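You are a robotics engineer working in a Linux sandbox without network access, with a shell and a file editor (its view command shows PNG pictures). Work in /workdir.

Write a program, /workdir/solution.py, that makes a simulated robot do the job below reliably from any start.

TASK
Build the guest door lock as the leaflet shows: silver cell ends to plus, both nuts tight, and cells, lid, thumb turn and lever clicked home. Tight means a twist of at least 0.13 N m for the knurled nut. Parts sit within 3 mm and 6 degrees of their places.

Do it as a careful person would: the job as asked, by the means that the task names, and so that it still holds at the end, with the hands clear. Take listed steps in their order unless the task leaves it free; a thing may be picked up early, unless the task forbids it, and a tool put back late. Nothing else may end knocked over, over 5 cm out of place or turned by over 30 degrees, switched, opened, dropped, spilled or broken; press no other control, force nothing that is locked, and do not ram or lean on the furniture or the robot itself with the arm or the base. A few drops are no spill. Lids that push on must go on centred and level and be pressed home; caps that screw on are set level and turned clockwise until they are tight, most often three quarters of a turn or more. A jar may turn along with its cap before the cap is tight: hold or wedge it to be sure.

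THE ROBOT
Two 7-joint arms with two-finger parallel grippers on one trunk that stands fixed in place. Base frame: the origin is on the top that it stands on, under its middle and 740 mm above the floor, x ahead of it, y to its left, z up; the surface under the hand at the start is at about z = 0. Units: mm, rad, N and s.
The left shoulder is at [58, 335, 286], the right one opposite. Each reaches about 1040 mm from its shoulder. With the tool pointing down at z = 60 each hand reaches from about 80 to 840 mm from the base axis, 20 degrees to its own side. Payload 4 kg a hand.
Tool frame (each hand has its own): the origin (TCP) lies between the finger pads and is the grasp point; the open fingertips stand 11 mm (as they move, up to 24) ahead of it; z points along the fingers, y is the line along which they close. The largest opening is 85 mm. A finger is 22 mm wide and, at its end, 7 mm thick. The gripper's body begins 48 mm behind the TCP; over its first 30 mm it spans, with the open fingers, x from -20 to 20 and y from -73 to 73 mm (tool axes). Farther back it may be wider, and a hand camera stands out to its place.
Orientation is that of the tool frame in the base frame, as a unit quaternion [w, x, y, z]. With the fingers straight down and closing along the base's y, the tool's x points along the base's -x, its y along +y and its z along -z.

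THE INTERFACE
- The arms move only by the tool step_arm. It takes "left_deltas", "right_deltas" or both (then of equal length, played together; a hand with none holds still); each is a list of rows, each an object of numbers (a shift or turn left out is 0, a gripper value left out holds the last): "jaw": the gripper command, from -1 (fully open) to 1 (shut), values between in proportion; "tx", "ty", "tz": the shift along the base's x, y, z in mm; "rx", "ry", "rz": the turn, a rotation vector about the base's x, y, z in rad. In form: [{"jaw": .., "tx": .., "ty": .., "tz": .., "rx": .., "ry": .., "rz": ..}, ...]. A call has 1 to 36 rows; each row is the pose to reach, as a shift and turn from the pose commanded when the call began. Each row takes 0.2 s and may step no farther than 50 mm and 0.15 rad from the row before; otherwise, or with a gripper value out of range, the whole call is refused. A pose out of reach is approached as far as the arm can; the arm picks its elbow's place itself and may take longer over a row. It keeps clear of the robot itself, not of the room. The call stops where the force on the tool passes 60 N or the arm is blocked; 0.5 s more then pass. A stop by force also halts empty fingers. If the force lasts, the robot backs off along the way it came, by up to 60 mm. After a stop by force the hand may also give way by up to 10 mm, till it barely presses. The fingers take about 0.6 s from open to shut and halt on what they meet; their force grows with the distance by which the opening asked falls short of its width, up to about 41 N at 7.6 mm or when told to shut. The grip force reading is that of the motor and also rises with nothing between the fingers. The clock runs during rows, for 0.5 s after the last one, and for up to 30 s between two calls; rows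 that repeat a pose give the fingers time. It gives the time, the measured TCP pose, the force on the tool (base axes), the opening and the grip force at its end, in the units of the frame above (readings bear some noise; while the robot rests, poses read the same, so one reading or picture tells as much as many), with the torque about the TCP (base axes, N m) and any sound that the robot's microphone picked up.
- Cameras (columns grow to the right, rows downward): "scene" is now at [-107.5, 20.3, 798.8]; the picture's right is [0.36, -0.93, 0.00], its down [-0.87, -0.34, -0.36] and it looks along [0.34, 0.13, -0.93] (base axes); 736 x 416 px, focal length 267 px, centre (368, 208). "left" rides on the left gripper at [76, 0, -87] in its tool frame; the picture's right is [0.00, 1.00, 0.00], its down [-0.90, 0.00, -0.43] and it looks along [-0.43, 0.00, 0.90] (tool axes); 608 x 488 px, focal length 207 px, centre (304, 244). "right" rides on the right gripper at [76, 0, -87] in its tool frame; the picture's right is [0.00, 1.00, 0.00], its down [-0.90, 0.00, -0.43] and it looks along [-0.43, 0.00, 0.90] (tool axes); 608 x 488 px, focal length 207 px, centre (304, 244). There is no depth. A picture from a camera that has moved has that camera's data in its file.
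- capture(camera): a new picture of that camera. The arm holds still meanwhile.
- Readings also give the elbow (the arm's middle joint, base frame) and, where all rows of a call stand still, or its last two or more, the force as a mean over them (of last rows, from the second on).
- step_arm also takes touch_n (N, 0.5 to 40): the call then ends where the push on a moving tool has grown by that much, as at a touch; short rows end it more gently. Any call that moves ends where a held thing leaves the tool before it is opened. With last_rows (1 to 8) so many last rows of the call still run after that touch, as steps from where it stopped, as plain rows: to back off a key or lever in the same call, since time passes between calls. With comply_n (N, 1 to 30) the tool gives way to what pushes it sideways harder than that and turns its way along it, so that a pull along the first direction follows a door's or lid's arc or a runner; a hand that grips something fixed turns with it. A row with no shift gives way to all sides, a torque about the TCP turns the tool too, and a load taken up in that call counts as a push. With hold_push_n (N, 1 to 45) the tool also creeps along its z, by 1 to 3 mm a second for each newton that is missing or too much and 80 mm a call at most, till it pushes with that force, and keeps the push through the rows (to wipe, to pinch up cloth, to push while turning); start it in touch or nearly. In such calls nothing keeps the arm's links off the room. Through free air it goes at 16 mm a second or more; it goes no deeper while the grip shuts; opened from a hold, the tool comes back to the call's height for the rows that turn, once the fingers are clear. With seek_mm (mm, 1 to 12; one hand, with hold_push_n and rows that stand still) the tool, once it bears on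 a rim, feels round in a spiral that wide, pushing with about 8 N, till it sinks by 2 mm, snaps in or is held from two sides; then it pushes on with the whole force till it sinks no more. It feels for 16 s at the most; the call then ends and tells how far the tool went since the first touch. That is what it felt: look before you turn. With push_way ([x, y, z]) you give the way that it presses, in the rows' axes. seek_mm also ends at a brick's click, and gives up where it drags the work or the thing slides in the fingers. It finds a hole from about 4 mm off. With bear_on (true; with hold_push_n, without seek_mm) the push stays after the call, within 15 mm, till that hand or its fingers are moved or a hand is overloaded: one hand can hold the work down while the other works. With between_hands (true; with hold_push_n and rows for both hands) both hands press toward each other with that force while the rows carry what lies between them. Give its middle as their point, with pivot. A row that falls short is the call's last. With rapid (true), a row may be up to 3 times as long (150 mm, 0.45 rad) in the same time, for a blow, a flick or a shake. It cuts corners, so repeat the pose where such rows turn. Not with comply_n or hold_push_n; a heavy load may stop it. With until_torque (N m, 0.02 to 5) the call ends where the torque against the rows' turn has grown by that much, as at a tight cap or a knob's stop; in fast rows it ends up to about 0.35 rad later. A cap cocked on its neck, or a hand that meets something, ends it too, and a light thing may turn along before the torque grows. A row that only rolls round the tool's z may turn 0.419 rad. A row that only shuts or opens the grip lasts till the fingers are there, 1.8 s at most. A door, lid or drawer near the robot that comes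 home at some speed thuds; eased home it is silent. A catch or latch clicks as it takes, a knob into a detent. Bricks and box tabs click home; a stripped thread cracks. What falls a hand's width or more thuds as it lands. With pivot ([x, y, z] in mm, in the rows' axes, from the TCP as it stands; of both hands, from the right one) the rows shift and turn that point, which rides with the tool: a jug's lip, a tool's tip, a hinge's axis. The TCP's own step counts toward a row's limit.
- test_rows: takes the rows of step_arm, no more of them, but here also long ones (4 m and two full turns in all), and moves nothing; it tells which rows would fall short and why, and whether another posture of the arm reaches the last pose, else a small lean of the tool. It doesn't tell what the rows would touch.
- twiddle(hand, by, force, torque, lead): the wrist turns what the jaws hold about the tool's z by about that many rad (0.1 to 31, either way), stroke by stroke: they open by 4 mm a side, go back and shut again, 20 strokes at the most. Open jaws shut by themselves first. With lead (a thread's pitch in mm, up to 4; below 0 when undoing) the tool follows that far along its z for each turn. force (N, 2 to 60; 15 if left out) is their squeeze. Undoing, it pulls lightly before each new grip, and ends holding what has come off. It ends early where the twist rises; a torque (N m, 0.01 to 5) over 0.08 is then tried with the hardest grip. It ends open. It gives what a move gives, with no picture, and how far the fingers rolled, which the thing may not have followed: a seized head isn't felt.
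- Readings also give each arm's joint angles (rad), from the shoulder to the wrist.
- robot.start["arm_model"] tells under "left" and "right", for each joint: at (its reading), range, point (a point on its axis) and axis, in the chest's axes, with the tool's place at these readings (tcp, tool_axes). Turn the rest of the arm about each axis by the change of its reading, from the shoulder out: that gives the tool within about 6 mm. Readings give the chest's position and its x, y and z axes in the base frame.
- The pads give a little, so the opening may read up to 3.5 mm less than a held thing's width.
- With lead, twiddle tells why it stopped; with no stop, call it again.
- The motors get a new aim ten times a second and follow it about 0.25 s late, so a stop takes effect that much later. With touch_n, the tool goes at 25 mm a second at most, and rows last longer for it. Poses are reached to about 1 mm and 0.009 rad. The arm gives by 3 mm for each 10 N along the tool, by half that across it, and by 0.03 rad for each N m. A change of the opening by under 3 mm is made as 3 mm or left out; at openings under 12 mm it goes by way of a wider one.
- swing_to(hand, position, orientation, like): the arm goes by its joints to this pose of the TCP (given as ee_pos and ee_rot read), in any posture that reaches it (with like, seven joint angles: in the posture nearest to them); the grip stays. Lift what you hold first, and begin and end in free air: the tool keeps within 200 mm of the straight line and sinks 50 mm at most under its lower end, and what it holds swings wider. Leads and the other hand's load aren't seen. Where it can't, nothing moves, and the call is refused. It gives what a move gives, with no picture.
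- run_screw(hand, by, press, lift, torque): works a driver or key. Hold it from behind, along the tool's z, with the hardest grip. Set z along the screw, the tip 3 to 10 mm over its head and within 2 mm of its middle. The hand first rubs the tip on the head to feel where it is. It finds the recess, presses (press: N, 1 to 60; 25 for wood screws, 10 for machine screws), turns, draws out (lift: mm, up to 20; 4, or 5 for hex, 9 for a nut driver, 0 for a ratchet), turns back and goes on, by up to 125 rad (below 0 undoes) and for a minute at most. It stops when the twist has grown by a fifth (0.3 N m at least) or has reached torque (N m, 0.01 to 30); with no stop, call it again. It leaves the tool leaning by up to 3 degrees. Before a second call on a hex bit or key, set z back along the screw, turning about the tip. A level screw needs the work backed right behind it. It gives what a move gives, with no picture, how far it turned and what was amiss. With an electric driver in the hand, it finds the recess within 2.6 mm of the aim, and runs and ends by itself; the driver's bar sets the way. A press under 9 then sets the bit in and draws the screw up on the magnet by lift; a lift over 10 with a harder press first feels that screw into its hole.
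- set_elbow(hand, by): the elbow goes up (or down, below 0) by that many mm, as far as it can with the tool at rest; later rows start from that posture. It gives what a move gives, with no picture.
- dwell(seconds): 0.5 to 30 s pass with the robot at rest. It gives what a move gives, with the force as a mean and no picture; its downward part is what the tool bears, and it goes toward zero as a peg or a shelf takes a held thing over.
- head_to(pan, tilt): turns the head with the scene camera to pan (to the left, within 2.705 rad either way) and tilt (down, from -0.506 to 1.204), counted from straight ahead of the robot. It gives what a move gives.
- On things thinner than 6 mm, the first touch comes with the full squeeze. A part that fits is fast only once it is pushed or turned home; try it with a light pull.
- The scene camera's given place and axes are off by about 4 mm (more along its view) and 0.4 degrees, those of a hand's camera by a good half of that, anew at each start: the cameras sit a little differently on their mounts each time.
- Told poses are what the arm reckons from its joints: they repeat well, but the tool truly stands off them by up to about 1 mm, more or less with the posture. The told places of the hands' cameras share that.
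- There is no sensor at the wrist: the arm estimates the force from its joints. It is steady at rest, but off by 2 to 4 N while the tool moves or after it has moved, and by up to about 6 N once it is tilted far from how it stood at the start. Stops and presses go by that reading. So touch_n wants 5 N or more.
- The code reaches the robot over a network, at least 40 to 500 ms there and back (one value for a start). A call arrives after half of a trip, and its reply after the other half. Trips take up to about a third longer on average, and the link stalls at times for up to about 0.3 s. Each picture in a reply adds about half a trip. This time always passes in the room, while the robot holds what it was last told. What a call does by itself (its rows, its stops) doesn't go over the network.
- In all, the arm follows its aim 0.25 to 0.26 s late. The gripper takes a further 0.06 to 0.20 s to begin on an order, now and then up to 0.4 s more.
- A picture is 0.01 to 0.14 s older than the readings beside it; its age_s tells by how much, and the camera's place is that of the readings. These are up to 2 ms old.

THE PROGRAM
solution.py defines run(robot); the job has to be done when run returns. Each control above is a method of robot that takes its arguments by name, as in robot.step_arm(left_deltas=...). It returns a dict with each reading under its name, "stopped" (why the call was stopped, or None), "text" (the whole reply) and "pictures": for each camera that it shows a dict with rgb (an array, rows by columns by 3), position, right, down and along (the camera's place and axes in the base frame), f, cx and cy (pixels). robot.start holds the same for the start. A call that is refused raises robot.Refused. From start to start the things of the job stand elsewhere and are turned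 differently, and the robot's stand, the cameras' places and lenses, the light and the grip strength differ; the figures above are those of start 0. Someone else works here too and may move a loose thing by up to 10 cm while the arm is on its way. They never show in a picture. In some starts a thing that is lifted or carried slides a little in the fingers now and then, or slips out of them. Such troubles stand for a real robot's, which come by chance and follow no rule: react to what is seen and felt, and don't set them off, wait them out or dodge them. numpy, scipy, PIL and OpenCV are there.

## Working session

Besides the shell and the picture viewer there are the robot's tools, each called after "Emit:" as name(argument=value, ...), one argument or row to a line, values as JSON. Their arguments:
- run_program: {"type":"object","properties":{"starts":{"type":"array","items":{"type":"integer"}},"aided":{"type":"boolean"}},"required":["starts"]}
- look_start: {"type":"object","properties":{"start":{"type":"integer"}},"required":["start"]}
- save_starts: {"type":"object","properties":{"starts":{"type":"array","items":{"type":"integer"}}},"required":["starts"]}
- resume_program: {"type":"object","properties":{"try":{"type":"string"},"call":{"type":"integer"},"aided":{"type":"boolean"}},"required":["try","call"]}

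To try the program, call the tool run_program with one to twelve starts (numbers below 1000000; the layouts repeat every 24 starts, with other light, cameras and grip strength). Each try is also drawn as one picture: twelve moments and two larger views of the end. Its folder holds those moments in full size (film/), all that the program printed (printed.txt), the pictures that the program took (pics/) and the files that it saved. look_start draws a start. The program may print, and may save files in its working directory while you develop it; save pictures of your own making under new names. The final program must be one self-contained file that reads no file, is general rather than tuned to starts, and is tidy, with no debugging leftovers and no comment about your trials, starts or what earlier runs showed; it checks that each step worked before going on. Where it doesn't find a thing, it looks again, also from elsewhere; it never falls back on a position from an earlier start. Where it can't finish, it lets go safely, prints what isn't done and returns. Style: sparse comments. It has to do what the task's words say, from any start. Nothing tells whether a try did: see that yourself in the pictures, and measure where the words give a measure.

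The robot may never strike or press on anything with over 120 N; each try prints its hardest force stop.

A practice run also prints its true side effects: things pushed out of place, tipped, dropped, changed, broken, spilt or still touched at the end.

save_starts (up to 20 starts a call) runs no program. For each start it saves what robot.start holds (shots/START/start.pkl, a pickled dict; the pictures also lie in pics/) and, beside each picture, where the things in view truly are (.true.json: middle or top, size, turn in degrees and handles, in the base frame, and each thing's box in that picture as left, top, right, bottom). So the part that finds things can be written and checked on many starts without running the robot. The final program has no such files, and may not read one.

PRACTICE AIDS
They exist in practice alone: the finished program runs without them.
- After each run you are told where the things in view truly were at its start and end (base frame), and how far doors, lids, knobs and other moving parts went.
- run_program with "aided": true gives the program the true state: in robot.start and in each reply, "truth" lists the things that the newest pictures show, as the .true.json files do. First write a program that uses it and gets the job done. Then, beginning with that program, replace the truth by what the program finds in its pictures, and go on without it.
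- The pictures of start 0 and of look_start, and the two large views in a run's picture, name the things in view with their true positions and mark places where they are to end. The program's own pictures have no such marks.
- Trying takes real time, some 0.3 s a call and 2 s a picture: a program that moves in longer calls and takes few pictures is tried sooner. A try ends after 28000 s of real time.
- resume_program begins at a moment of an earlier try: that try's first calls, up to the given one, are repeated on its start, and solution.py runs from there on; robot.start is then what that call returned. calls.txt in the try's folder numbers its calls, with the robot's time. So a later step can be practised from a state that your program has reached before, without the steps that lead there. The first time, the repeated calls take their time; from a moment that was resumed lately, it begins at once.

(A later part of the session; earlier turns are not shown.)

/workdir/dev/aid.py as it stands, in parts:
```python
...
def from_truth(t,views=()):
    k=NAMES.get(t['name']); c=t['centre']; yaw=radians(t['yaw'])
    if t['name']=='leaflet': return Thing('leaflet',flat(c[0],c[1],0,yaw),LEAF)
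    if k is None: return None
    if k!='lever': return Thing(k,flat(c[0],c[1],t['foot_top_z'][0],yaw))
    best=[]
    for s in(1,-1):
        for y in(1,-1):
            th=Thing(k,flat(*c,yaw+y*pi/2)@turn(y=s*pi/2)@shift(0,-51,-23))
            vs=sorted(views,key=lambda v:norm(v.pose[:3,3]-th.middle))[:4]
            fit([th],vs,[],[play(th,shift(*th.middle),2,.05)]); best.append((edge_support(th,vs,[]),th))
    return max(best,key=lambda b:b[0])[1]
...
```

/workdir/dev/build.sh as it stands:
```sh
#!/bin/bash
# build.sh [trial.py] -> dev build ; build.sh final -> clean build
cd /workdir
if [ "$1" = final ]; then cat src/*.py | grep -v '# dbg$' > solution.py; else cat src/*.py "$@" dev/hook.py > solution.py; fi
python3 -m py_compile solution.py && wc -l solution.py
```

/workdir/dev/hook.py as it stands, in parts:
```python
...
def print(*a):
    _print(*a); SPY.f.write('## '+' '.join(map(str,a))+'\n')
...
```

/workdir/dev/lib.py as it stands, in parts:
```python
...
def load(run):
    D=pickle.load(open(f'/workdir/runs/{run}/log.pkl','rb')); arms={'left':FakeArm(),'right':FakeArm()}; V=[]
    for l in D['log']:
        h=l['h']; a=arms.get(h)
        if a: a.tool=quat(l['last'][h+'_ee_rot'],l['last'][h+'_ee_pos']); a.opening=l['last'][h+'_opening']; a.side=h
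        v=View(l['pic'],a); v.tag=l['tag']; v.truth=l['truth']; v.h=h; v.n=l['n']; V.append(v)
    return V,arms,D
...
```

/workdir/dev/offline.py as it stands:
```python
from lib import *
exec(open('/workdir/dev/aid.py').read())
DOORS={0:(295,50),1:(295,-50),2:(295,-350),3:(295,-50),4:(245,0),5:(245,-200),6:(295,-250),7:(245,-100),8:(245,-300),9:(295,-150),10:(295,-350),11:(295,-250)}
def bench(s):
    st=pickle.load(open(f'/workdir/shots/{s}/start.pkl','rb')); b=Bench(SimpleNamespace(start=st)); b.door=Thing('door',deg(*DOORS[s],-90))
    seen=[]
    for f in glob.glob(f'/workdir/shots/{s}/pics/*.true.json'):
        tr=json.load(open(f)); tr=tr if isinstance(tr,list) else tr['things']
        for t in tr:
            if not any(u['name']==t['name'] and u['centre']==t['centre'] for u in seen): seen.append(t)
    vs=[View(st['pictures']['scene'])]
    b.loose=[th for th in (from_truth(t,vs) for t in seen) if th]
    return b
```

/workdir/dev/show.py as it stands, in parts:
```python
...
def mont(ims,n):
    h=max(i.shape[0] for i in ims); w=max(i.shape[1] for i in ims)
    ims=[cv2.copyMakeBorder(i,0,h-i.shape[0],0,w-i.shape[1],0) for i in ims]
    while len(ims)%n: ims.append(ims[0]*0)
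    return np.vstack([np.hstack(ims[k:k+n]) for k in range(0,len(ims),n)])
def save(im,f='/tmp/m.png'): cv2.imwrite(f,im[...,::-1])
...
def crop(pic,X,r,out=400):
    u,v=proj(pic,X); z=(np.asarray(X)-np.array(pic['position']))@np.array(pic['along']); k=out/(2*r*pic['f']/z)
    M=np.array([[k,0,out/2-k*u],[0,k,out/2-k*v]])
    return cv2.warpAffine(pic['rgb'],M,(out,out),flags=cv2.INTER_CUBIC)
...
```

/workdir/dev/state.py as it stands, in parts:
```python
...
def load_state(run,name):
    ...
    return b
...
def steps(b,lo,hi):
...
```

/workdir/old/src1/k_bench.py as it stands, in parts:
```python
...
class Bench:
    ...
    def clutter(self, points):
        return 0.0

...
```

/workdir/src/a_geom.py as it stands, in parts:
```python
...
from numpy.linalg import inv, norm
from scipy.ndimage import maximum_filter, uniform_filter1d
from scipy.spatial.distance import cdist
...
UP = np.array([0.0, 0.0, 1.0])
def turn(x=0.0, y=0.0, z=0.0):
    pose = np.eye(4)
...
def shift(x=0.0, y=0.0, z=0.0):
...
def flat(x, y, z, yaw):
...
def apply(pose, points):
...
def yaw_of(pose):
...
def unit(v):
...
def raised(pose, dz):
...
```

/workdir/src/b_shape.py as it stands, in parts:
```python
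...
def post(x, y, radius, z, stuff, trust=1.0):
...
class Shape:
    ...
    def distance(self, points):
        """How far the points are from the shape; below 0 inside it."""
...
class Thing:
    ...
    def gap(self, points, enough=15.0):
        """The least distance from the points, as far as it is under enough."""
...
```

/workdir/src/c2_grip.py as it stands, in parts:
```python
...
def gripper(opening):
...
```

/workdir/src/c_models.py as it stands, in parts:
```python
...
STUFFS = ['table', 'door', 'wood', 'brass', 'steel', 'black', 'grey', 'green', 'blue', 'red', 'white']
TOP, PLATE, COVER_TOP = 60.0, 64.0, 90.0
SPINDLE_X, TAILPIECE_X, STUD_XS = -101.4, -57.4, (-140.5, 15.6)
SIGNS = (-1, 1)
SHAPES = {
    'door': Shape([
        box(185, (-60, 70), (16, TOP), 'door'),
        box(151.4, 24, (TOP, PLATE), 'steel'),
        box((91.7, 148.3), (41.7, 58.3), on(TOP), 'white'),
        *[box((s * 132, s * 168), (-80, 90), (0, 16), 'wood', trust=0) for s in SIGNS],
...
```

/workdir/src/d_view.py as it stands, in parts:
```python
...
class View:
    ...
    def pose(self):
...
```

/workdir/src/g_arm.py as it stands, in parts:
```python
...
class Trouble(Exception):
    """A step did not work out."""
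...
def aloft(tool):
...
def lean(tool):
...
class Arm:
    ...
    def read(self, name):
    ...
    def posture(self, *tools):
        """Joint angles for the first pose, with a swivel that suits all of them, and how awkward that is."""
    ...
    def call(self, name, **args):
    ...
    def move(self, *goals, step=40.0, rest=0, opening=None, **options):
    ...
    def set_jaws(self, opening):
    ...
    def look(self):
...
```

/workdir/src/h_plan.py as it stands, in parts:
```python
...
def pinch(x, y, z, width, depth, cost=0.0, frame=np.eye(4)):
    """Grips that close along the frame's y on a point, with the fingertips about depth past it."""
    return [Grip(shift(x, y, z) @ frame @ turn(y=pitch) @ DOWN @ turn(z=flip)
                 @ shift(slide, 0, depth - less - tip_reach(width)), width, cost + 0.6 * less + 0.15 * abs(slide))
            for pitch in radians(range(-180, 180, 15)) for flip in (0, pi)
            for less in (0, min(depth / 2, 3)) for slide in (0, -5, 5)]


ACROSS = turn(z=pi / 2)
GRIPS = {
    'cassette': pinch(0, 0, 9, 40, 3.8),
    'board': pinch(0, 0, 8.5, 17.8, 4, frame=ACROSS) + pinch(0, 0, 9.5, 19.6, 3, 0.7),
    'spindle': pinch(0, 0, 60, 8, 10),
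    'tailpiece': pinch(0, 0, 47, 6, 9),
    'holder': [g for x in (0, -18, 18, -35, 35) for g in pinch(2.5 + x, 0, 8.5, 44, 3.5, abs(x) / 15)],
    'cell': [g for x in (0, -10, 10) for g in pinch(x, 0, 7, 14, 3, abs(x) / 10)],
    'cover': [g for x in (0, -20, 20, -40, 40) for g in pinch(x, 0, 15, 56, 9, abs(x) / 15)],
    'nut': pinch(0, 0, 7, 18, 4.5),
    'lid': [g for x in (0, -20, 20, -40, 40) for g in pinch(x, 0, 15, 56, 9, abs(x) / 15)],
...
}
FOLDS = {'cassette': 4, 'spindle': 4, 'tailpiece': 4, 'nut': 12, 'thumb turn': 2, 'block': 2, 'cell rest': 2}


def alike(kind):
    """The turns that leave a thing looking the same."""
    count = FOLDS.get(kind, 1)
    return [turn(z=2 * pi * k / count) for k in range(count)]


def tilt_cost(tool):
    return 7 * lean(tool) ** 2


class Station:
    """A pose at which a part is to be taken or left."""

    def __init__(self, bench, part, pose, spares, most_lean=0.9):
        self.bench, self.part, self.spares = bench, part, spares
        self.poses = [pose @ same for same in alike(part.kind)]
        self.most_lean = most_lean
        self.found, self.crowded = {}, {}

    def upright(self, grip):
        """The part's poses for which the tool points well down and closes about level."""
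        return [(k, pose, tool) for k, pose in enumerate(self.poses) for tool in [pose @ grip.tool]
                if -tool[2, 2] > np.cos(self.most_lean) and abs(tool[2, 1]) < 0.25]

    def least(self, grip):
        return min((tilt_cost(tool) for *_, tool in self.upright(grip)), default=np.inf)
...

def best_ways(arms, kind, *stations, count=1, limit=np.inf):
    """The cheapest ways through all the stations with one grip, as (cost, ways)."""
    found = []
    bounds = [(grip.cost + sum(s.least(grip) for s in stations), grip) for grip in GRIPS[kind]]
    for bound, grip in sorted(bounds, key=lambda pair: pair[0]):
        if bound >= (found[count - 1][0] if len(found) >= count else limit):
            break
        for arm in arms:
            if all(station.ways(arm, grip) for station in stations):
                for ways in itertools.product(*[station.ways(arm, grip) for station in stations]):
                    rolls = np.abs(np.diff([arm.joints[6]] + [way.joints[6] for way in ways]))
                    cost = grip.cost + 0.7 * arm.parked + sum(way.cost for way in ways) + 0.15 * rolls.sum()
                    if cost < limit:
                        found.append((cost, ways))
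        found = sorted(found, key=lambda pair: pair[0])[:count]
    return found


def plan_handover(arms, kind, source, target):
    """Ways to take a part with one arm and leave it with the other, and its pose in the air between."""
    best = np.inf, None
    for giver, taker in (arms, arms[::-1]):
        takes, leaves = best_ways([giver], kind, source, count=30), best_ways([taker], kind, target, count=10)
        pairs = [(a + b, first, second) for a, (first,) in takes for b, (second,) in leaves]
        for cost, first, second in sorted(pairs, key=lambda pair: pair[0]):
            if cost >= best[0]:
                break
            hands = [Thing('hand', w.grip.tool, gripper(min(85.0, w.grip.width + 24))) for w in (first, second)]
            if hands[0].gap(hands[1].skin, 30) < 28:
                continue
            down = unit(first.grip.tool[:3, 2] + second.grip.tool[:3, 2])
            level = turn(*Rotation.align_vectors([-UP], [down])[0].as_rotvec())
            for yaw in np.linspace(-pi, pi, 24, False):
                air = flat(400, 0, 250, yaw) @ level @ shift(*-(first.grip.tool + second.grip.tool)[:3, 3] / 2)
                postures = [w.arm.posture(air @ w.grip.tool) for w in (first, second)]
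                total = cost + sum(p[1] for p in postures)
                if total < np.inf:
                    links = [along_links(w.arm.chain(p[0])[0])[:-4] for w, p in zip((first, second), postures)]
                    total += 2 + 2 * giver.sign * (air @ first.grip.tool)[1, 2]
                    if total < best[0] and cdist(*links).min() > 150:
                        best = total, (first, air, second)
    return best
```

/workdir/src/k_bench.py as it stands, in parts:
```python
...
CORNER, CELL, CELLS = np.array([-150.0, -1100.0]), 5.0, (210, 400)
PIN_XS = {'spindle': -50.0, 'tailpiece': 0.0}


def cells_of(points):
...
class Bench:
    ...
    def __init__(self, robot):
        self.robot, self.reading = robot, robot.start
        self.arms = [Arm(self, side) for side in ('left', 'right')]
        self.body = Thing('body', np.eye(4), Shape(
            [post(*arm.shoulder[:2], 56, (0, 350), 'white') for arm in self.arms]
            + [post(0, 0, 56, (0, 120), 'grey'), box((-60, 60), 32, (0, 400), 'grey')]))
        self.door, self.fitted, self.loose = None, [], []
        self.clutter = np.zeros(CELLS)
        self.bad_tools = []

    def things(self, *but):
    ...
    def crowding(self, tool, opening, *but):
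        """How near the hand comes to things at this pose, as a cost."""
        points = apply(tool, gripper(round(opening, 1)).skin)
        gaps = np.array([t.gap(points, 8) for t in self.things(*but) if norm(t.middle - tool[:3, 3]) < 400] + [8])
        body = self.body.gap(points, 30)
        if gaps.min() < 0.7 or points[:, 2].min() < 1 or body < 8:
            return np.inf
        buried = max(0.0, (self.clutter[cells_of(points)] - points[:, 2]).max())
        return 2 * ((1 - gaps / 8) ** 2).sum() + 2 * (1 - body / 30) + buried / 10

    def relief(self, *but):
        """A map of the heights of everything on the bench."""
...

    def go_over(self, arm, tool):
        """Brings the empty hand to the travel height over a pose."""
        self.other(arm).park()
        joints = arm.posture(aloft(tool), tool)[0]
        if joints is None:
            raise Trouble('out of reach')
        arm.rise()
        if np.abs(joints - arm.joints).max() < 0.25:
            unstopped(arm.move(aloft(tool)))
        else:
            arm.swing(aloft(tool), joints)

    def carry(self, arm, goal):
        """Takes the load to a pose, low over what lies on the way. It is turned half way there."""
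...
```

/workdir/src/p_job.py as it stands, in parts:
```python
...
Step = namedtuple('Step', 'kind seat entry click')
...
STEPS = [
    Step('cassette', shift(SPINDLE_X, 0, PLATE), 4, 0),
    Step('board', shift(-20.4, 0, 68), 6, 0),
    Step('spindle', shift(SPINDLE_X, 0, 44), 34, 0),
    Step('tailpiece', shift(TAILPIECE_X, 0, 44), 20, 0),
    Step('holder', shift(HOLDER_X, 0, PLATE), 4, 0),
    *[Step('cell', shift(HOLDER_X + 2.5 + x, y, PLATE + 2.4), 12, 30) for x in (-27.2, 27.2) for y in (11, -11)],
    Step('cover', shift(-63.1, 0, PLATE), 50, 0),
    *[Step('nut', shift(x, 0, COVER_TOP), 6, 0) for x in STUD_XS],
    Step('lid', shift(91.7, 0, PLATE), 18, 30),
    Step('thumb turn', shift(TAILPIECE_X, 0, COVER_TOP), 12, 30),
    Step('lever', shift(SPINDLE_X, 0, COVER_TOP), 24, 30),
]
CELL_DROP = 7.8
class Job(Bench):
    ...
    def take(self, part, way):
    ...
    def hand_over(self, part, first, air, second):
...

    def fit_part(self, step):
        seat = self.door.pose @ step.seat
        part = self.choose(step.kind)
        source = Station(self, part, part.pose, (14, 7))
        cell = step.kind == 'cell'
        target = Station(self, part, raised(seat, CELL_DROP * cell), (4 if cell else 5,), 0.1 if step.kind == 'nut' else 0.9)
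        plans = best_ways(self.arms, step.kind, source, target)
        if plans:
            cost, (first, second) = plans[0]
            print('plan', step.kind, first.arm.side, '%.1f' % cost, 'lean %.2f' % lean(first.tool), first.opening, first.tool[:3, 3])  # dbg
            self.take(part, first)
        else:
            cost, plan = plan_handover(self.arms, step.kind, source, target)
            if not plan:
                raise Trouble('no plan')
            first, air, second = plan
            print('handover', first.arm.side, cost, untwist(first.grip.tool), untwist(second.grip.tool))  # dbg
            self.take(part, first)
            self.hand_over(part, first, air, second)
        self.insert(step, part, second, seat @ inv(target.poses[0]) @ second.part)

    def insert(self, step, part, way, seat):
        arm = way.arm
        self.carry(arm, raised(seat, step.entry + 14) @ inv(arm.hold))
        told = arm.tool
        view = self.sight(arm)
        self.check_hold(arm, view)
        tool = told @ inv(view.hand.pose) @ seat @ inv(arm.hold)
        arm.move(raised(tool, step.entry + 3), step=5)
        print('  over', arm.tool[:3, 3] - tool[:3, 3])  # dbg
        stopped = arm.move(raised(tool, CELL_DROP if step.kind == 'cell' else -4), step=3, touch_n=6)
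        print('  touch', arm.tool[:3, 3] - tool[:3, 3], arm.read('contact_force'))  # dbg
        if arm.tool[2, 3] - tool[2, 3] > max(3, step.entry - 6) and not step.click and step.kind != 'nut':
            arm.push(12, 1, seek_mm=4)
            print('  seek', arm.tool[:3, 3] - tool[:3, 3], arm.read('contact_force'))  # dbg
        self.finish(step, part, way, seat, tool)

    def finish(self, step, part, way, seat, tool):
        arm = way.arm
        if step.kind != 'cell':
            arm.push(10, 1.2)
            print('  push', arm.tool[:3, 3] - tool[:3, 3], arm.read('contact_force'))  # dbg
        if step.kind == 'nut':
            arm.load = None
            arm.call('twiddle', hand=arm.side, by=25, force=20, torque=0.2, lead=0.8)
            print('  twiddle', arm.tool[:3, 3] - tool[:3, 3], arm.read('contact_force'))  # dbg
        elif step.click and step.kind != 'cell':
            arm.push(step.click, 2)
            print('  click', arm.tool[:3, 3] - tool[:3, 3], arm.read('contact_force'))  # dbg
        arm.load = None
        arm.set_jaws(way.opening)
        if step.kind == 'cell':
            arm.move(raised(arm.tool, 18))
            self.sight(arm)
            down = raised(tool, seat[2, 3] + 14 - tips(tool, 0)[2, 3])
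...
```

```bash
cd /workdir/dev; ./p <<'EOF'
from offline import *
ims=[]
for s in (1,6,8,5,2,3):
    b=bench(s); im=np.full((330,560,3),255,'u1'); dy=b.door.pose[1,3]
    P=lambda p:(np.c_[280-(p[:,1]-dy)*.45,310-p[:,0]*.45]).astype(np.int32)
    for t in [b.body]+b.things():
        bad=t.kind in GRIPS and not best_ways(b.arms,t.kind,Station(b,t,t.pose,(14,7)))
        for p in P(t.skin): cv2.circle(im,tuple(map(int,p)),1,(255,0,0) if bad else (90,90,90),-1)
        if bad: print(s,t.kind,apply(inv(b.door.pose),t.middle),np.degrees(yaw_of(inv(b.door.pose)@t.pose)).round(),[(o.kind,round(o.gap(t.skin,40))) for o in b.things(t) if o.gap(t.skin,40)<40])
    cv2.putText(im,str(s),(5,20),0,.7,(0,0,255)); ims.append(im)
save(mont(ims,2))
EOF
```

```text
1 cell [-525.   40.    5.] 87.0 [('cell rest', -4)]
1 cell [-202.   27.    7.] 108.0 [('door', 6)]
1 nut [ 249.   -162.      6.65] -112.0 []
6 cover [223.    -3.    13.03] 95.0 [('door', 4)]
6 cell [-208.   28.    7.] 69.0 [('door', 10)]
8 cover [224.    23.    13.03] 87.0 [('door', 7)]
```

View /tmp/m.png

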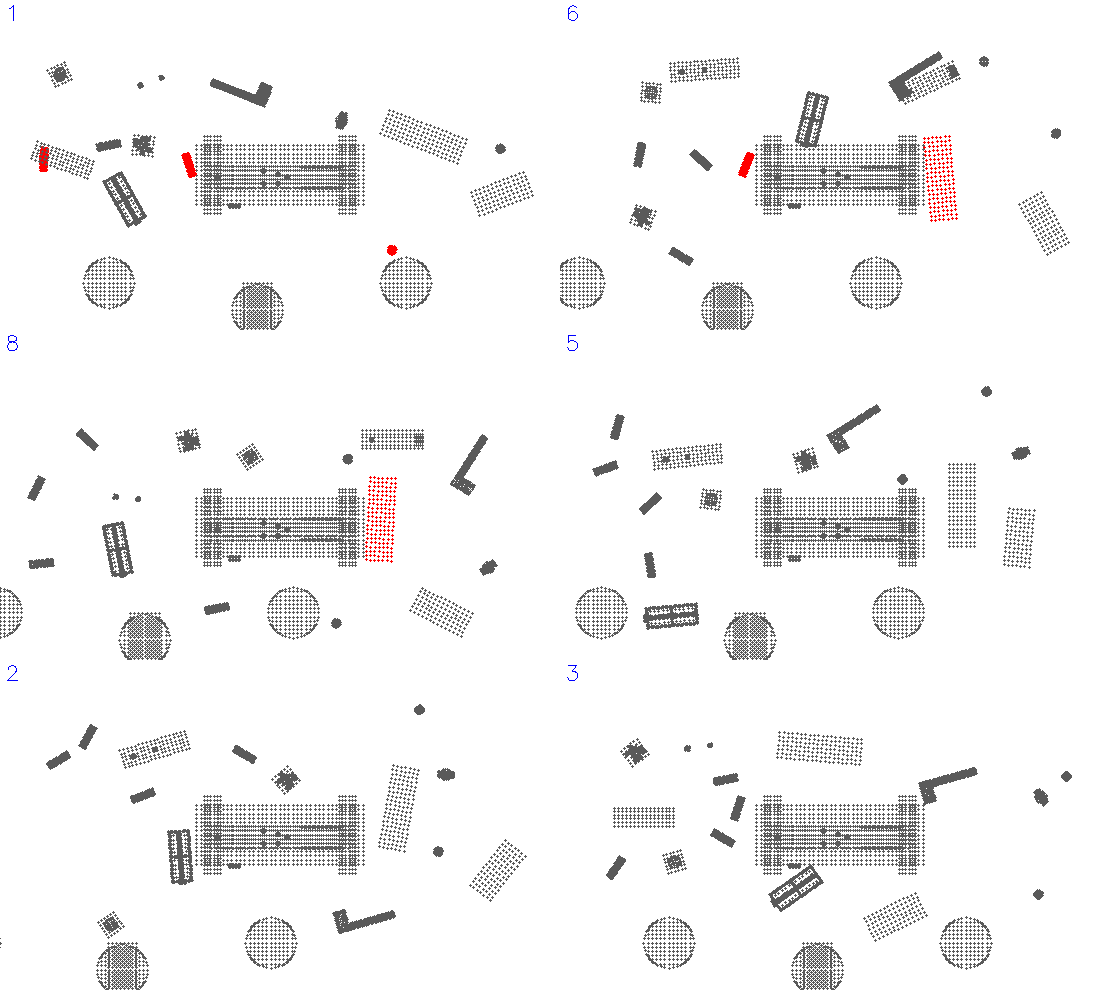

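```bash
cd /workdir/dev; grep -h -A12 '"lock cell"\|"cell rest"' ../shots/1/pics/000_scene.true.json | tr -d ' \n' | cut -c1-900; echo; ./p <<'EOF'
from offline import *
b=bench(1); t=[t for t in b.loose if t.kind=='nut' and t.pose[0,3]<150][0]; print(t.pose[:3,3])
S=Station(b,t,t.pose,(14,7)); from collections import Counter; C=Counter()
for g in GRIPS['nut']:
    for k,pose,tool in S.upright(g):
        pts=apply(tool,gripper(25.).skin)
        C[round(np.degrees(lean(tool))), b.arms[0].posture(aloft(tool),tool)[0] is not None, pts[:,2].min()>1, b.body.gap(pts,30)>8, apply(tool,gripper(18.).skin)[:,2].min()>1]+=1
for k in sorted(C): print(k,C[k])
EOF
```

```text
{"time_s":0.0,"things":[{"name":"springcassette","centre":[523.0,439.0,7.0],"size":[40.0,40.0,14.0],"yaw":115.0,"tilt":0,"foot_top_z":[0.0,14.0],"box":[202,158,219,173]},{"name":"lockcircuitboard","centre":[365.0,254.0,7.0],"size":[44.0,42.0,13.0],"yaw":-96.0,"tilt":0,"foot_top_z":[0.0,13.0],"box":[258,199,275,212]},{"name":"squarespindle","centre":[499.0,260.0,41.0],"size":[8.0,8.0,70.0],"yaw":-70.0,"tilt":0,"foot_top_z":[6.0,76.0],"box":[259,153,267,165]},{"name":"brasstailpiece","centre":[516.0,213.0,34.0],"size":[6.0,6.0,56.0],"yaw":-70.0,"tilt":0,"foot_top_z":[6.0,62.0]},{"name":"cellholder","centre":[244.0,294.0,7.0],"size":[118.0,44.0,14.0],"yaw":29.0,"tilt":0,"foot_top_z":[0.0,14.0],"box":[232,223,264,264]},{"name":"lockcover","centre":[385.0,-369.0,13.0],"size":[183.0,56.0,26.0],"yaw":69.0,"tilt":0,"foot_top_z":[0.0,26.0],"box":[441,166,506,199]},{"name":"lockcell","centre":[335

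[ 133. -299.    0.]
(0, True, np.True_, np.False_, np.True_) 144
(15, False, np.False_, np.False_, np.False_) 24
(15, False, np.True_, np.False_, np.False_) 12
(15, False, np.True_, np.False_, np.True_) 36
(15, True, np.False_, np.False_, np.False_) 72
(15, True, np.True_, np.False_, np.False_) 36
(15, True, np.True_, np.False_, np.True_) 108
(30, False, np.False_, np.False_, np.False_) 100
(30, False, np.True_, np.False_, np.True_) 20
(30, True, np.False_, np.False_, np.False_) 124
(30, True, np.False_, np.True_, np.False_) 16
(30, True, np.True_, np.False_, np.True_) 28
(45, False, np.False_, np.False_, np.False_) 108
(45, False, np.True_, np.False_, np.True_) 20
(45, True, np.False_, np.False_, np.False_) 100
(45, True, np.False_, np.True_, np.False_) 32
(45, True, np.True_, np.False_, np.True_) 20
(45, True, np.True_, np.True_, np.True_) 8
```

```bash
cd /workdir; python3 - <<'EOF'
p='src/c_models.py'; s=open(p).read()
s=s.replace("TOP, PLATE, COVER_TOP = 60.0, 64.0, 90.0","TOP, PLATE, COVER_TOP = 60.0, 64.0, 86.0")
s+='''
FOLDS = {'cassette': 4, 'spindle': 4, 'tailpiece': 4, 'nut': 12, 'thumb turn': 2, 'block': 2, 'cell rest': 2}
# Which of its own directions a thing can have up as it lies. The first is how it is laid out.
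X, Y, Z = np.eye(3)
RESTS = {
    'cassette': [Z, -Z, X], 'board': [Z, -Z], 'spindle': [X], 'tailpiece': [X], 'holder': [Z, -Z, Y, -Y], 'cell': [Z],
    'cover': [Z, -Z, Y, -Y], 'nut': [Z, -Z, X], 'lid': [Z, -Z, Y, -Y], 'thumb turn': [Z, -Z], 'lever': [X, -X, -Z],
    'block': [Z], 'cell rest': [Z], 'lever rest': [Z],
}
PIN_XS = {'spindle': -50.0, 'tailpiece': 0.0}


def alike(kind):
    """The turns that leave a thing looking the same."""
    count = FOLDS.get(kind, 1)
    turns = [turn(z=2 * pi * k / count) for k in range(count)]
    if kind in PIN_XS:
        turns += [shift(z=SHAPES[kind].high[2]) @ turn(x=pi) @ same for same in turns]
    return turns


def lying(kind, up):
    """The pose of a thing that lies on z = 0 with its middle over the origin."""
    shape = SHAPES[kind]
    axis = np.cross(up, UP)
    pose = turn(*(unit(axis) if axis.any() else X) * np.arccos(unit(up)[2])) @ shift(*-shape.middle)
    return raised(pose, -apply(pose, shape.skin)[:, 2].min())
'''
s=s.replace("    ]),\n}\n\nFOLDS","    ]),\n}\nFOLDS")
open(p,'w').write(s)

p='src/h_plan.py'; s=open(p).read()
a=s.index("FOLDS = "); b=s.index("def tilt_cost")
s=s[:a]+"\n\n"+s[b:]
s=s.replace('''            for less in (0, min(depth / 2, 3)) for slide in (0, -5, 5)]''','''            for less in np.linspace(0, min(depth - 1.5, 5), 3) for slide in (0, -4, 4, -7, 7)]''')
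s=s.replace("cost + 0.6 * less + 0.15 * abs(slide))","cost + 0.6 * less + 0.04 * slide ** 2)")
s=s.replace("for g in pinch(x, 0, 7, 14, 3, abs(x) / 10)],","for g in pinch(x, 0, 7, 14, 3, abs(x) / 10)]\n    + pinch(0, 0, 7, 50, 4.5, 2, ACROSS),")
s=s.replace("for x in (0, -20, 20, -40, 40) for g in pinch(x, 0, 15, 56, 9, abs(x) / 15)],\n    'nut'","for x in (0, -25, 25, -50, 50, -68, 68, -82, 82) for g in pinch(x, 0, 15, 56, 9, (x / 25) ** 2)],\n    'nut'")
s=s.replace("'nut': pinch(0, 0, 7, 18, 4.5)","'nut': pinch(0, 0, 7, 17.6, 4.5)")
s=s.replace("def best_ways(arms, kind, *stations, count=1, limit=np.inf):","def best_ways(arms, grips, *stations, count=1, limit=np.inf):").replace("grip) for grip in GRIPS[kind]]","grip) for grip in grips]")
s=s.replace("def plan_handover(arms, kind, source, target):","def plan_handover(arms, grips, source, target):").replace("[giver], kind,","[giver], grips,").replace("[taker], kind,","[taker], grips,")
s=s.replace('''        return [(k, pose, tool) for k, pose in enumerate(self.poses) for tool in [pose @ grip.tool]
                if -tool[2, 2] > np.cos(self.most_lean) and abs(tool[2, 1]) < 0.25]
''','''        tools = self.poses @ grip.tool
        good = (-tools[:, 2, 2] > np.cos(self.most_lean)) & (np.abs(tools[:, 2, 1]) < 0.25)
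        return [(k, self.poses[k], tools[k]) for k in np.flatnonzero(good)]
''')
s=s.replace("self.poses = [pose @ same for same in alike(part.kind)]","self.poses = pose @ np.array(alike(part.kind))")
s+='''

def plan_detour(bench, grips, source, target):
    """Ways to lay a part down elsewhere, or another way up, so that it is easier to fit from there."""
    part, arms = source.part, bench.arms
    takes = {}
    for _, (way,) in best_ways(arms, grips, source, count=1000):
        takes.setdefault((way.arm, *way.grip.tool[:3, :3].round(1).flat), way.grip)
    options = []
    for (x, y), up in itertools.product(bench.free_spots(part), RESTS[part.kind]):
        period = 2 * pi / (FOLDS.get(part.kind, 1) if up[2] else 1)
        for yaw in np.arange(0, period - 0.01, pi / 4):
            pose = flat(x, y, 0, yaw) @ lying(part.kind, up)
            stop = Station(bench, part, pose, (6,))
            if bench.has_room(part, pose):
                options += [(cost + 6 * np.arccos(up[2]), ways, pose)
                            for cost, ways in best_ways(arms, takes.values(), source, stop)]
    best = np.inf, None
    for cost, ways, pose in sorted(options, key=lambda option: option[0])[:8]:
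        onward = best_ways(arms, grips, Station(bench, part, pose, (14,)), target, limit=10)
        best = min(best, (cost + (onward[0][0] if onward else 10), ways), key=lambda pair: pair[0])
    return best
'''
open(p,'w').write(s)

p='src/k_bench.py'; s=open(p).read()
s=s.replace("PIN_XS = {'spindle': -50.0, 'tailpiece': 0.0}\n","")
s=s.replace("[post(*arm.shoulder[:2], 56, (0, 350), 'white')","[post(*arm.shoulder[:2], 52, (0, 350), 'white')")
s=s.replace("or body < 8:","or body < 6:")
s=s.replace("    def go_over(",'''    def free_spots(self, part):
        """Clear places on the bench, near the part and in easy reach."""
        points = np.c_[np.indices(CELLS).reshape(2, -1).T * CELL + CORNER + CELL / 2, np.zeros(np.prod(CELLS))]
        free = (self.relief(part) == 0) & (self.body.shape.distance(points) > 40).reshape(CELLS)
        room = distance_transform_edt(free).ravel() * CELL
        spans = cdist(points[:, :2], [arm.shoulder[:2] for arm in self.arms])
        merit = np.minimum(room, part.shape.radius + 60) - 0.1 * norm(points - part.middle, axis=1)
        merit -= 0.4 * np.maximum(np.abs(spans - 420) - 130, 0).min(1) + 0.4 * np.maximum(150 - points[:, 0], 0)
        spots = []
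        for _ in range(5):
            spots.append(points[merit.argmax(), :2])
            merit[norm(points[:, :2] - spots[-1], axis=1) < 110] = -np.inf
        return spots

    def has_room(self, part, pose):
        points = apply(pose, part.shape.skin)
        return not self.clutter[cells_of(points)].any() and all(t.gap(points) > 12 for t in self.things(part))

    def go_over(''')
open(p,'w').write(s)
p='src/a_geom.py'; s=open(p).read()
s=s.replace("import maximum_filter,","import distance_transform_edt, maximum_filter,")
open(p,'w').write(s)

p='src/p_job.py'; s=open(p).read()
s=s.replace("Step('cover', shift(-63.1, 0, PLATE), 50, 0)","Step('cover', shift(-63.1, 0, TOP), 54, 0)").replace("COVER_TOP), 6, 0)","COVER_TOP), 9, 0)")
s=s.replace("shift(91.7, 0, PLATE), 18, 30","shift(91.7, 0, TOP), 22, 30").replace("COVER_TOP), 12, 30","COVER_TOP), 14, 30").replace("COVER_TOP), 24, 30","COVER_TOP), 28, 30")
a=s.index("    def fit_part("); b=s.index("    def insert(")
s=s[:a]+'''    def plan(self, step, part):
        """The best of three ways with a part: straight to its seat, from hand to hand, or to a better spot."""
        grips, cell = GRIPS[part.kind], part.kind == 'cell'
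        source = Station(self, part, part.pose, (14, 7))
        target = Station(self, part, raised(self.door.pose @ step.seat, CELL_DROP * cell), (4 if cell else 5,),
                         0.1 if part.kind == 'nut' else 0.9)
        plans = [(cost, 'direct', ways) for cost, ways in best_ways(self.arms, grips, source, target)]
        if not plans or plans[0][0] > 7:
            cost, ways = plan_detour(self, grips, source, target)
            plans.append((cost + 2, 'detour', ways))
        if part.shape.radius > 24 and min(plan[0] for plan in plans) > 12:
            cost, ways = plan_handover(self.arms, grips, source, target)
            plans.append((cost + 3, 'handover', ways))
        return min(plans, key=lambda plan: plan[0])

    def fit_part(self, step):
        while True:
            part = self.choose(step.kind)
            cost, how, ways = self.plan(step, part)
            if cost == np.inf:
                raise Trouble(f'no way to take the {part.kind}')
            first, last = ways[0], ways[-1]
            print('plan', step.kind, how, first.arm.side, '%.1f' % cost, 'lean %.2f %.2f' % (lean(first.tool), lean(last.tool)), first.opening, first.tool[:3, 3], last.tool[:3, 3])  # dbg
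            self.take(part, first)
            if how == 'detour':
                self.lay_down(part, last)
                continue
            if how == 'handover':
                self.hand_over(part, *ways)
            return self.insert(step, part, last, raised(last.part, -CELL_DROP * (part.kind == 'cell')))

    def lay_down(self, part, way):
        arm = way.arm
        tool = way.part @ inv(arm.hold)
        self.carry(arm, raised(tool, 14))
        arm.move(raised(tool, -2), step=3, touch_n=6)
        arm.load, part.pose = None, way.part
        arm.set_jaws(way.opening)
        arm.move(raised(arm.tool, 30), step=10)

'''+s[b:]
s=s.replace('''            arm.call('twiddle', hand=arm.side, by=25, force=20, torque=0.2, lead=0.8)
            print('  twiddle', arm.tool[:3, 3] - tool[:3, 3], arm.read('contact_force'))  # dbg
''','''            for _ in range(5):
                stopped = arm.call('twiddle', hand=arm.side, by=30, force=20, torque=0.2, lead=0.8)
                print('  twiddle', arm.tool[:3, 3] - tool[:3, 3], stopped, self.reading['text'].split('\\n')[-3:])  # dbg
                if stopped:
                    break
''')
open(p,'w').write(s)
EOF
cat > /tmp/s2.py <<'EOF'
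import sys; sys.path.insert(0,'/workdir/dev')
from offline import *
import time
for s in map(int,sys.argv[1:]):
    b=bench(s); b.__class__=Job; out=[]; t0=time.time()
    b.clutter[:]=300; b.clutter[20:150,int((b.door.pose[1,3]-580+1100)/5):int((b.door.pose[1,3]+650+1100)/5)]=0
    for step in STEPS:
        c=[t for t in b.loose if t.kind==step.kind]
        if not c: out.append(step.kind[:4]+':?'); continue
        part=c[0]; seat=b.door.pose@step.seat; o=step.kind[:4]
        for k in range(4):
            cost,how,w=b.plan(step,part)
            o+=':%s%s%.0f/%d'%(how[:2].upper() if how!='direct' else '',w[0].arm.side[0],cost,np.degrees(lean(w[0].tool))+.5) if w else ':NONE'
            if how!='detour' or not w: break
            part.pose=w[-1].part
        out.append(o); part.pose=seat; b.loose.remove(part); b.fitted.append(part)
    print(s,*out,'%.0fs'%(time.time()-t0),flush=True)
EOF
cd dev; export OMP_NUM_THREADS=1; timeout 550 python3 /tmp/s2.py 0 1 2 3 4 5 & timeout 550 python3 /tmp/s2.py 6 7 8 9 10 11; wait
```

```text
0 cass:l2/0 boar:r2/0 spin:l0/0 tail:l0/0 hold:r6/15 cell:l1/0 cell:l3/0 cell:r7/15 cell:r5/0 cove:l1/0 nut:r31/0 nut:? lid:r2/0 thum:r1/0 leve:HAl6/0 29s
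6 cass:l2/0 boar:r2/0 spin:r1/0 tail:l0/0 hold:r2/0 cell:DEl9/15:r1/0 cell:r3/0 cell:r2/0 cell:r4/0 cove:r15/15 nut:DEr6/15:r1/0 nut:r1/0 lid:r2/0 thum:? leve:DEr26/14:HAr6/15 43s
1 cass:l2/0 boar:l2/0 spin:l0/0 tail:l0/0 hold:r2/0 cell:NONE cell:NONE cell:l1/0 cell:? cove:r1/0 nut:DEl11/30:l1/0 nut:r1/0 lid:r2/0 thum:l1/0 leve:HAr6/3 27s
7 cass:r2/0 boar:l2/0 spin:l0/0 tail:l0/0 hold:l2/0 cell:r1/0 cell:r4/0 cell:l3/0 cell:DEl8/15:l3/0 cove:r4/15 nut:DEr6/15:r1/0 nut:l1/0 lid:r3/0 thum:? leve:HAl10/1 28s
2 cass:r6/15 boar:r3/0 spin:l0/0 tail:l1/0 hold:r7/0 cell:r2/0 cell:r4/0 cell:r1/0 cell:r3/0 cove:r2/0 nut:DEr9/30:r1/0 nut:r2/0 lid:r1/0 thum:r1/0 leve:HAr6/15 32s
3 cass:r2/0 boar:l2/0 spin:l0/0 tail:l0/0 hold:r3/0 cell:l6/0 cell:DEl7/15:l3/0 cell:r1/0 cell:r3/0 cove:l1/0 nut:r1/0 nut:DEr6/15:r1/0 lid:l2/0 thum:r1/0 leve:HAr6/2 31s
4 cass:r2/0 boar:r4/0 spin:l0/0 tail:l0/0 hold:r3/0 cell:l1/0 cell:l3/0 cell:l3/15 cell:? cove:l3/0 nut:r1/0 nut:DEl9/15:r1/0 lid:l3/15 thum:r1/0 leve:HAr6/2 20s
5 cass:r2/0 boar:r2/0 spin:r0/0 tail:r0/0 hold:DEr5/0:l2/0 cell:l3/0 cell:l4/0 cell:r7/15 cell:l3/0 cove:r2/0 nut:DEr5/15:r1/0 nut:r2/0 lid:r5/15 thum:r1/0 leve:HAr6/0 44s
8 cass:l2/0 boar:l3/0 spin:l0/0 tail:l0/0 hold:r5/15 cell:DEl7/0:l4/15 cell:l6/15 cell:r3/0 cell:r6/15 cove:DEr12/0:l1/0 nut:DEr11/30:r1/0 nut:DEr12/0:DEr12/0:DEr12/0:DEr12/0 lid:r3/15 thum:r3/15 leve:HAr6/15 125s
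9 cass:l2/0 boar:l1/0 spin:l0/0 tail:r0/0 hold:r2/0 cell:r1/0 cell:l3/0 cell:l2/0 cell:DEl10/15:l3/0 cove:r2/0 nut:? nut:? lid:l2/0 thum:r1/0 leve:HAl6/1 22s
10 cass:r5/0 boar:r3/0 spin:l0/0 tail:l1/0 hold:r2/0 cell:r2/0 cell:r5/0 cell:r2/0 cell:r4/0 cove:r1/0 nut:r1/0 nut:r2/0 lid:r2/0 thum:r1/0 leve:HAr35/2 17s
11 cass:r2/0 boar:r2/0 spin:r0/0 tail:r0/0 hold:l4/15 cell:r2/0 cell:r3/0 cell:r2/0 cell:r3/0 cove:r3/0 nut:r1/0 nut:r1/0 lid:r2/0 thum:r1/0 leve:HAr6/2 13s
```

```bash
cd /workdir/dev; ./p <<'EOF'
import json
for s in range(12):
    seen=[]
    for f in glob.glob(f'/workdir/shots/{s}/pics/*.true.json'):
        for t in json.load(open(f))['things']:
            if 'cell' in t['name'] and 'holder' not in t['name'] and (t['centre'][2]!=7 or t['tilt']) and t['centre'] not in seen and 'rest' not in t['name']: seen.append(t['centre']); print(s,t)
st=pickle.load(open('/workdir/shots/1/start.pkl','rb'))
from show import crop
save(mont([crop(st['pictures'][c],(335,475,7),110,420) for c in ('scene','left','right')],3))
EOF
```

```text
1 {'name': 'lock cell', 'centre': [335.0, 475.0, 7.0], 'size': [50.0, 14.0, 14.0], 'yaw': -3.0, 'tilt': 60, 'foot_top_z': [-2.0, 16.0], 'box': [183, 211, 192, 229]}
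4 {'name': 'lock cell', 'centre': [233.0, 482.0, 16.0], 'size': [50.0, 14.0, 14.0], 'yaw': 52.0, 'tilt': 0, 'foot_top_z': [9.0, 23.0], 'box': [190, 231, 205, 245]}
5 {'name': 'lock cell', 'centre': [303.0, 221.0, 16.0], 'size': [50.0, 14.0, 14.0], 'yaw': 132.0, 'tilt': 0, 'foot_top_z': [9.0, 23.0], 'box': [264, 200, 281, 216]}
6 {'name': 'lock cell', 'centre': [333.0, 59.0, 7.0], 'size': [50.0, 14.0, 14.0], 'yaw': 48.0, 'tilt': 60, 'foot_top_z': [-2.0, 16.0], 'box': [257, 221, 275, 230]}
11 {'name': 'lock cell', 'centre': [278.0, 141.0, 16.0], 'size': [50.0, 14.0, 14.0], 'yaw': -164.0, 'tilt': 0, 'foot_top_z': [9.0, 23.0], 'box': [260, 229, 273, 245]}
```

View /tmp/m.png

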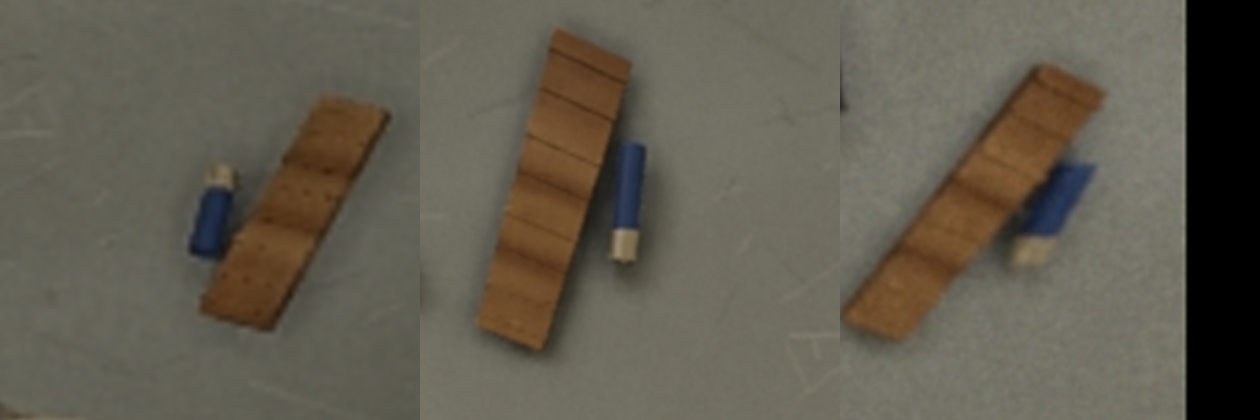

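```bash
cd /workdir; python3 - <<'EOF'
p='dev/aid.py'; s=open(p).read()
s=s.replace("    if k!='lever': return","    if k=='cell': return Thing(k,flat(c[0],c[1],c[2]-7,yaw))\n    if k=='cell rest': yaw+=pi/2\n    if k!='lever': return")
open(p,'w').write(s)
p='src/h_plan.py'; s=open(p).read()
s=s.replace("    + pinch(0, 0, 7, 50, 4.5, 2, ACROSS),","    + pinch(0, 0, 7, 50, 4.5, 2, ACROSS) + [g for s in SIGNS for g in pinch(0, 0, 7, 51.5, 4.5, 5, turn(z=s * 1.3))],")
open(p,'w').write(s)
p='src/k_bench.py'; s=open(p).read()
a=s.index("        spans = cdist("); b=s.index("    def has_room")
s=s[:a]+'''        stretch = np.maximum(np.abs(cdist(points[:, :2], [arm.shoulder[:2] for arm in self.arms]) - 440) - 150, 0)
        merit = np.minimum(room, part.shape.radius + 60) - 0.1 * norm(points - part.middle, axis=1)
        merit -= 0.4 * np.maximum(150 - points[:, 0], 0) + 1000 * (room < part.shape.radius / 2 + 12)
        spots = []
        for far in [stretch.min(1)] * 3 + [stretch.max(1)] * 3:
            spots.append(points[(merit - far).argmax(), :2])
            merit[norm(points[:, :2] - spots[-1], axis=1) < 100] = -np.inf
        return spots

'''+s[b:]
open(p,'w').write(s)
EOF
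cat > dev/t1.py <<'EOF'

def run(robot):
    b=load_state('012_start9','x'); a=b.arms[1]
    b.clutter[:]=300; b.clutter[20:150,int((b.door.pose[1,3]-580+1100)/5):int((b.door.pose[1,3]+650+1100)/5)]=0
    b.fitted[-2].pose=raised(b.fitted[-2].pose,-4); b.fitted[-1].pose=raised(b.fitted[-1].pose,-4)
    a.move(raised(a.tool,-39.6),step=8,opening=26)
    for _ in range(4):
        st=a.call('twiddle', hand=a.side, by=30, force=20, torque=0.2, lead=0.8); print(st,a.tool[:3,3])
        if st: break
    a.move(raised(a.tool,40),step=8); a.look(); print([t for t in SPY.truth if 'nut' in t['name']])
    steps(b,11,15)
EOF
dev/build.sh dev/aid.py dev/state.py dev/t1.py; cd dev; export OMP_NUM_THREADS=1; timeout 550 python3 /tmp/s2.py 1 & timeout 550 python3 /tmp/s2.py 8; wait
```

```text
1360 solution.py
1 cass:l2/0 boar:l2/0 spin:l0/0 tail:l0/0 hold:r2/0 cell:l4/0 cell:DEr12/15:r3/0 cell:l1/0 cell:? cove:r1/0 nut:DEl11/30:r1/0 nut:r1/0 lid:r2/0 thum:l1/0 leve:HAr6/3 37s
8 cass:l2/0 boar:l3/0 spin:l0/0 tail:l0/0 hold:r5/15 cell:DEl7/0:l4/15 cell:l6/15 cell:r3/0 cell:r6/15 cove:DEr12/0:l1/0 nut:DEr10/30:l1/0 nut:DEr4/0:l2/0 lid:r3/15 thum:r3/15 leve:HAr6/15 68s
```

Emit:
resume_program(
  try="012_start9",
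  call=283,
  aided=true,
)

```text
start 9: the program ran to its end; ended at 1263 s after 110 calls; force stops 1, the hardest at 77 N; side effects: none; picture: runs/013_start9/film.png
truly, at the start (base frame, mm): spring cassette middle [291.0, 102.0, 7.0], turned -91.0 degrees; lock circuit board middle [363.0, 106.0, 7.0], turned -89.0 degrees; square spindle middle [445.0, 203.0, 41.0], turned -92.0 degrees; brass tailpiece middle [443.0, 153.0, 34.0], turned -92.0 degrees; cell holder middle [163.0, 208.0, 7.0], turned -131.0 degrees; lock cover middle [299.0, -449.0, 13.0], turned 8.0 degrees; lock cell middle [355.0, 174.0, 7.0], turned -64.0 degrees; lock cell middle [513.0, 364.0, 7.0], turned 111.0 degrees; lock cell middle [461.0, 309.0, 7.0], turned 72.0 degrees; lock cell middle [552.0, 317.0, 7.0], turned 86.0 degrees; battery lid middle [111.0, -173.0, 13.0], turned -89.0 degrees; thumb turn middle [479.0, -654.0, 11.0], turned 41.0 degrees; door lever middle [424.0, -103.0, 11.0], turned -115.0 degrees; spindle block middle [443.0, 153.0, 13.0], turned -92.0 degrees; cell rest middle [340.0, 285.0, 5.0], turned -90.0 degrees; leaflet middle [669.0, -24.0, 133.0], turned -98.0 degrees
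truly, at the end (base frame, mm): spring cassette middle [295.0, -48.0, 72.0], turned -90.0 degrees; square spindle middle [295.0, -48.0, 80.0], turned 1.0 degrees; cell holder middle [295.0, -240.0, 72.0], turned -90.0 degrees; lock cover middle [295.0, -87.0, 74.0], turned -90.0 degrees; lock cell middle [284.0, -215.0, 76.0], turned -91.0 degrees; lock cell middle [532.0, -126.0, 7.0], turned -53.0 degrees; knurled nut middle [295.0, -166.0, 94.0], turned -160.0 degrees; knurled nut middle [295.0, -10.0, 94.0], turned 165.0 degrees; battery lid middle [293.0, -247.0, 80.0], turned -90.0 degrees; thumb turn middle [295.0, -92.0, 98.0], turned 90.0 degrees; door lever middle [346.0, -47.0, 110.0], turned -89.0 degrees; spindle block middle [442.0, 153.0, 13.0], turned -92.0 degrees; cell rest middle [340.0, 285.0, 5.0], turned -90.0 degrees; leaflet middle [669.0, -24.0, 133.0], turned -98.0 degrees; lever rest middle [495.0, -400.0, 20.0], turned -180.0 degrees
, 'size': [18.0, 18.0, 14.0], 'yaw': -160.0, 'tilt': 0, 'foot_top_z': [87.0, 101.0]}]
plan lid direct left 2.5 lean 0.26 0.26 70 [ 110.95 -170.19   25.49] [ 294.74 -239.3    86.2 ]
take lid left support 0.91 [ 0.33  0.16  0.16  0.   -0.   -0.01]
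  at [-0.17  0.02 -0.19 -0.   -0.    0.  ] None
  width 56.0 56
  hand off [0.11 0.02 0.26 0.87 0.   1.68]
  in hand [ 0.48  0.07  0.26 -0.    0.38 -0.28] support 0.81
  over [ 0.52 -0.22 25.77]
  touch [ 0.42 -0.02 25.27] [-1.6  1.4 -1.1]
  push [ 0.62 -0.82 22.57] [-1.8  1.2  7. ]
  click [ 0.42 -4.42  5.37] [-6.5  8.4 29. ]
  hand off [-0.03  0.05  0.58  1.01 -1.09 -1.24]
  seated [-0.52 -2.25  3.99  1.02  0.04  0.04] support 0.46
   [{'name': 'battery lid', 'centre': [293.0, -247.0, 80.0], 'size': [126.0, 56.0, 26.0], 'yaw': -90.0, 'tilt': 8, 'foot_top_z': [61.0, 99.0]}]
plan thumb turn direct right 2.0 lean 0.00 0.00 26.2 [ 479.   -654.     32.64] [294.79 -93.01 119.35]
take thumb turn right support 0.82 [-1.12 -0.43 -0.03  0.    0.   -0.01]
  at [ 0.21  0.12  0.71  0.   -0.   -0.  ] None
  width 12.0 12.2
  hand off [-0.59 -0.08 -0.08 -0.34 -0.76 -0.18]
  in hand [-0.09 -0.09 -0.49 -0.04 -1.84 -0.04] support 0.58
  over [ 0.44 -0.04 17.04]
  touch [0.04 0.46 2.74] [-0.1  1.9  2.4]
  push [-0.06  0.36  2.24] [0.2 2.5 9.5]
  click [0.04 0.76 1.04] [-5.  -0.6 30.4]
  hand off [-0.47  0.02  0.22  1.14 -0.07  0.08]
  seated [-0.19  0.03 -1.94 -0.05  0.21  0.35] support 0.65
   [{'name': 'thumb turn', 'centre': [295.0, -92.0, 98.0], 'size': [34.0, 24.0, 22.0], 'yaw': 90.0, 'tilt': 0, 'foot_top_z': [87.0, 109.0]}]
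plan lever handover left 6.4 lean 0.04 0.26 26.5 [ 433.29 -116.75   30.51] [290.9  -49.01 134.28]
take lever left support 0.66 [ 0.17  0.87 -0.37  0.03  0.    0.  ]
  at [-0.11 -0.1   0.16 -0.   -0.   -0.01] None
  width 13.2 12.5
  in hand [-0.55 -0.12 -0.14 -0.01 -0.68 -0.14] support 0.64
  seen by taker [-0.83  1.01 -2.05 -0.   -0.02  0.02] 0.7066205724806583
  width 26.0 25.6
  hand off [ 0.26 -0.26  0.03 -1.49 -1.32  2.01]
  in hand [ 0.59 -0.08 -1.12 -0.06  0.3   0.26] support 0.46
  over [-0.4   0.04 31.21]
  touch [0.7  0.44 1.61] [ 0.4  2.  -0.1]
  push [0.7  0.44 1.11] [1.2 2.  6.5]
  click [-0.1   0.74 -0.19] [-3.2 -2.5 28. ]
  hand off [ 0.35 -0.35  0.07 -0.87 -1.4   0.3 ]
  seated [-0.55  0.26 -0.64 -0.05 -0.11  0.9 ] support 0.50
   [{'name': 'door lever', 'centre': [346.0, -47.0, 110.0], 'size': [26.0, 128.0, 46.0], 'yaw': -89.0, 'tilt': 0, 'foot_top_z': [87.0, 133.0]}]
real 375 s, cpu 21 s
```

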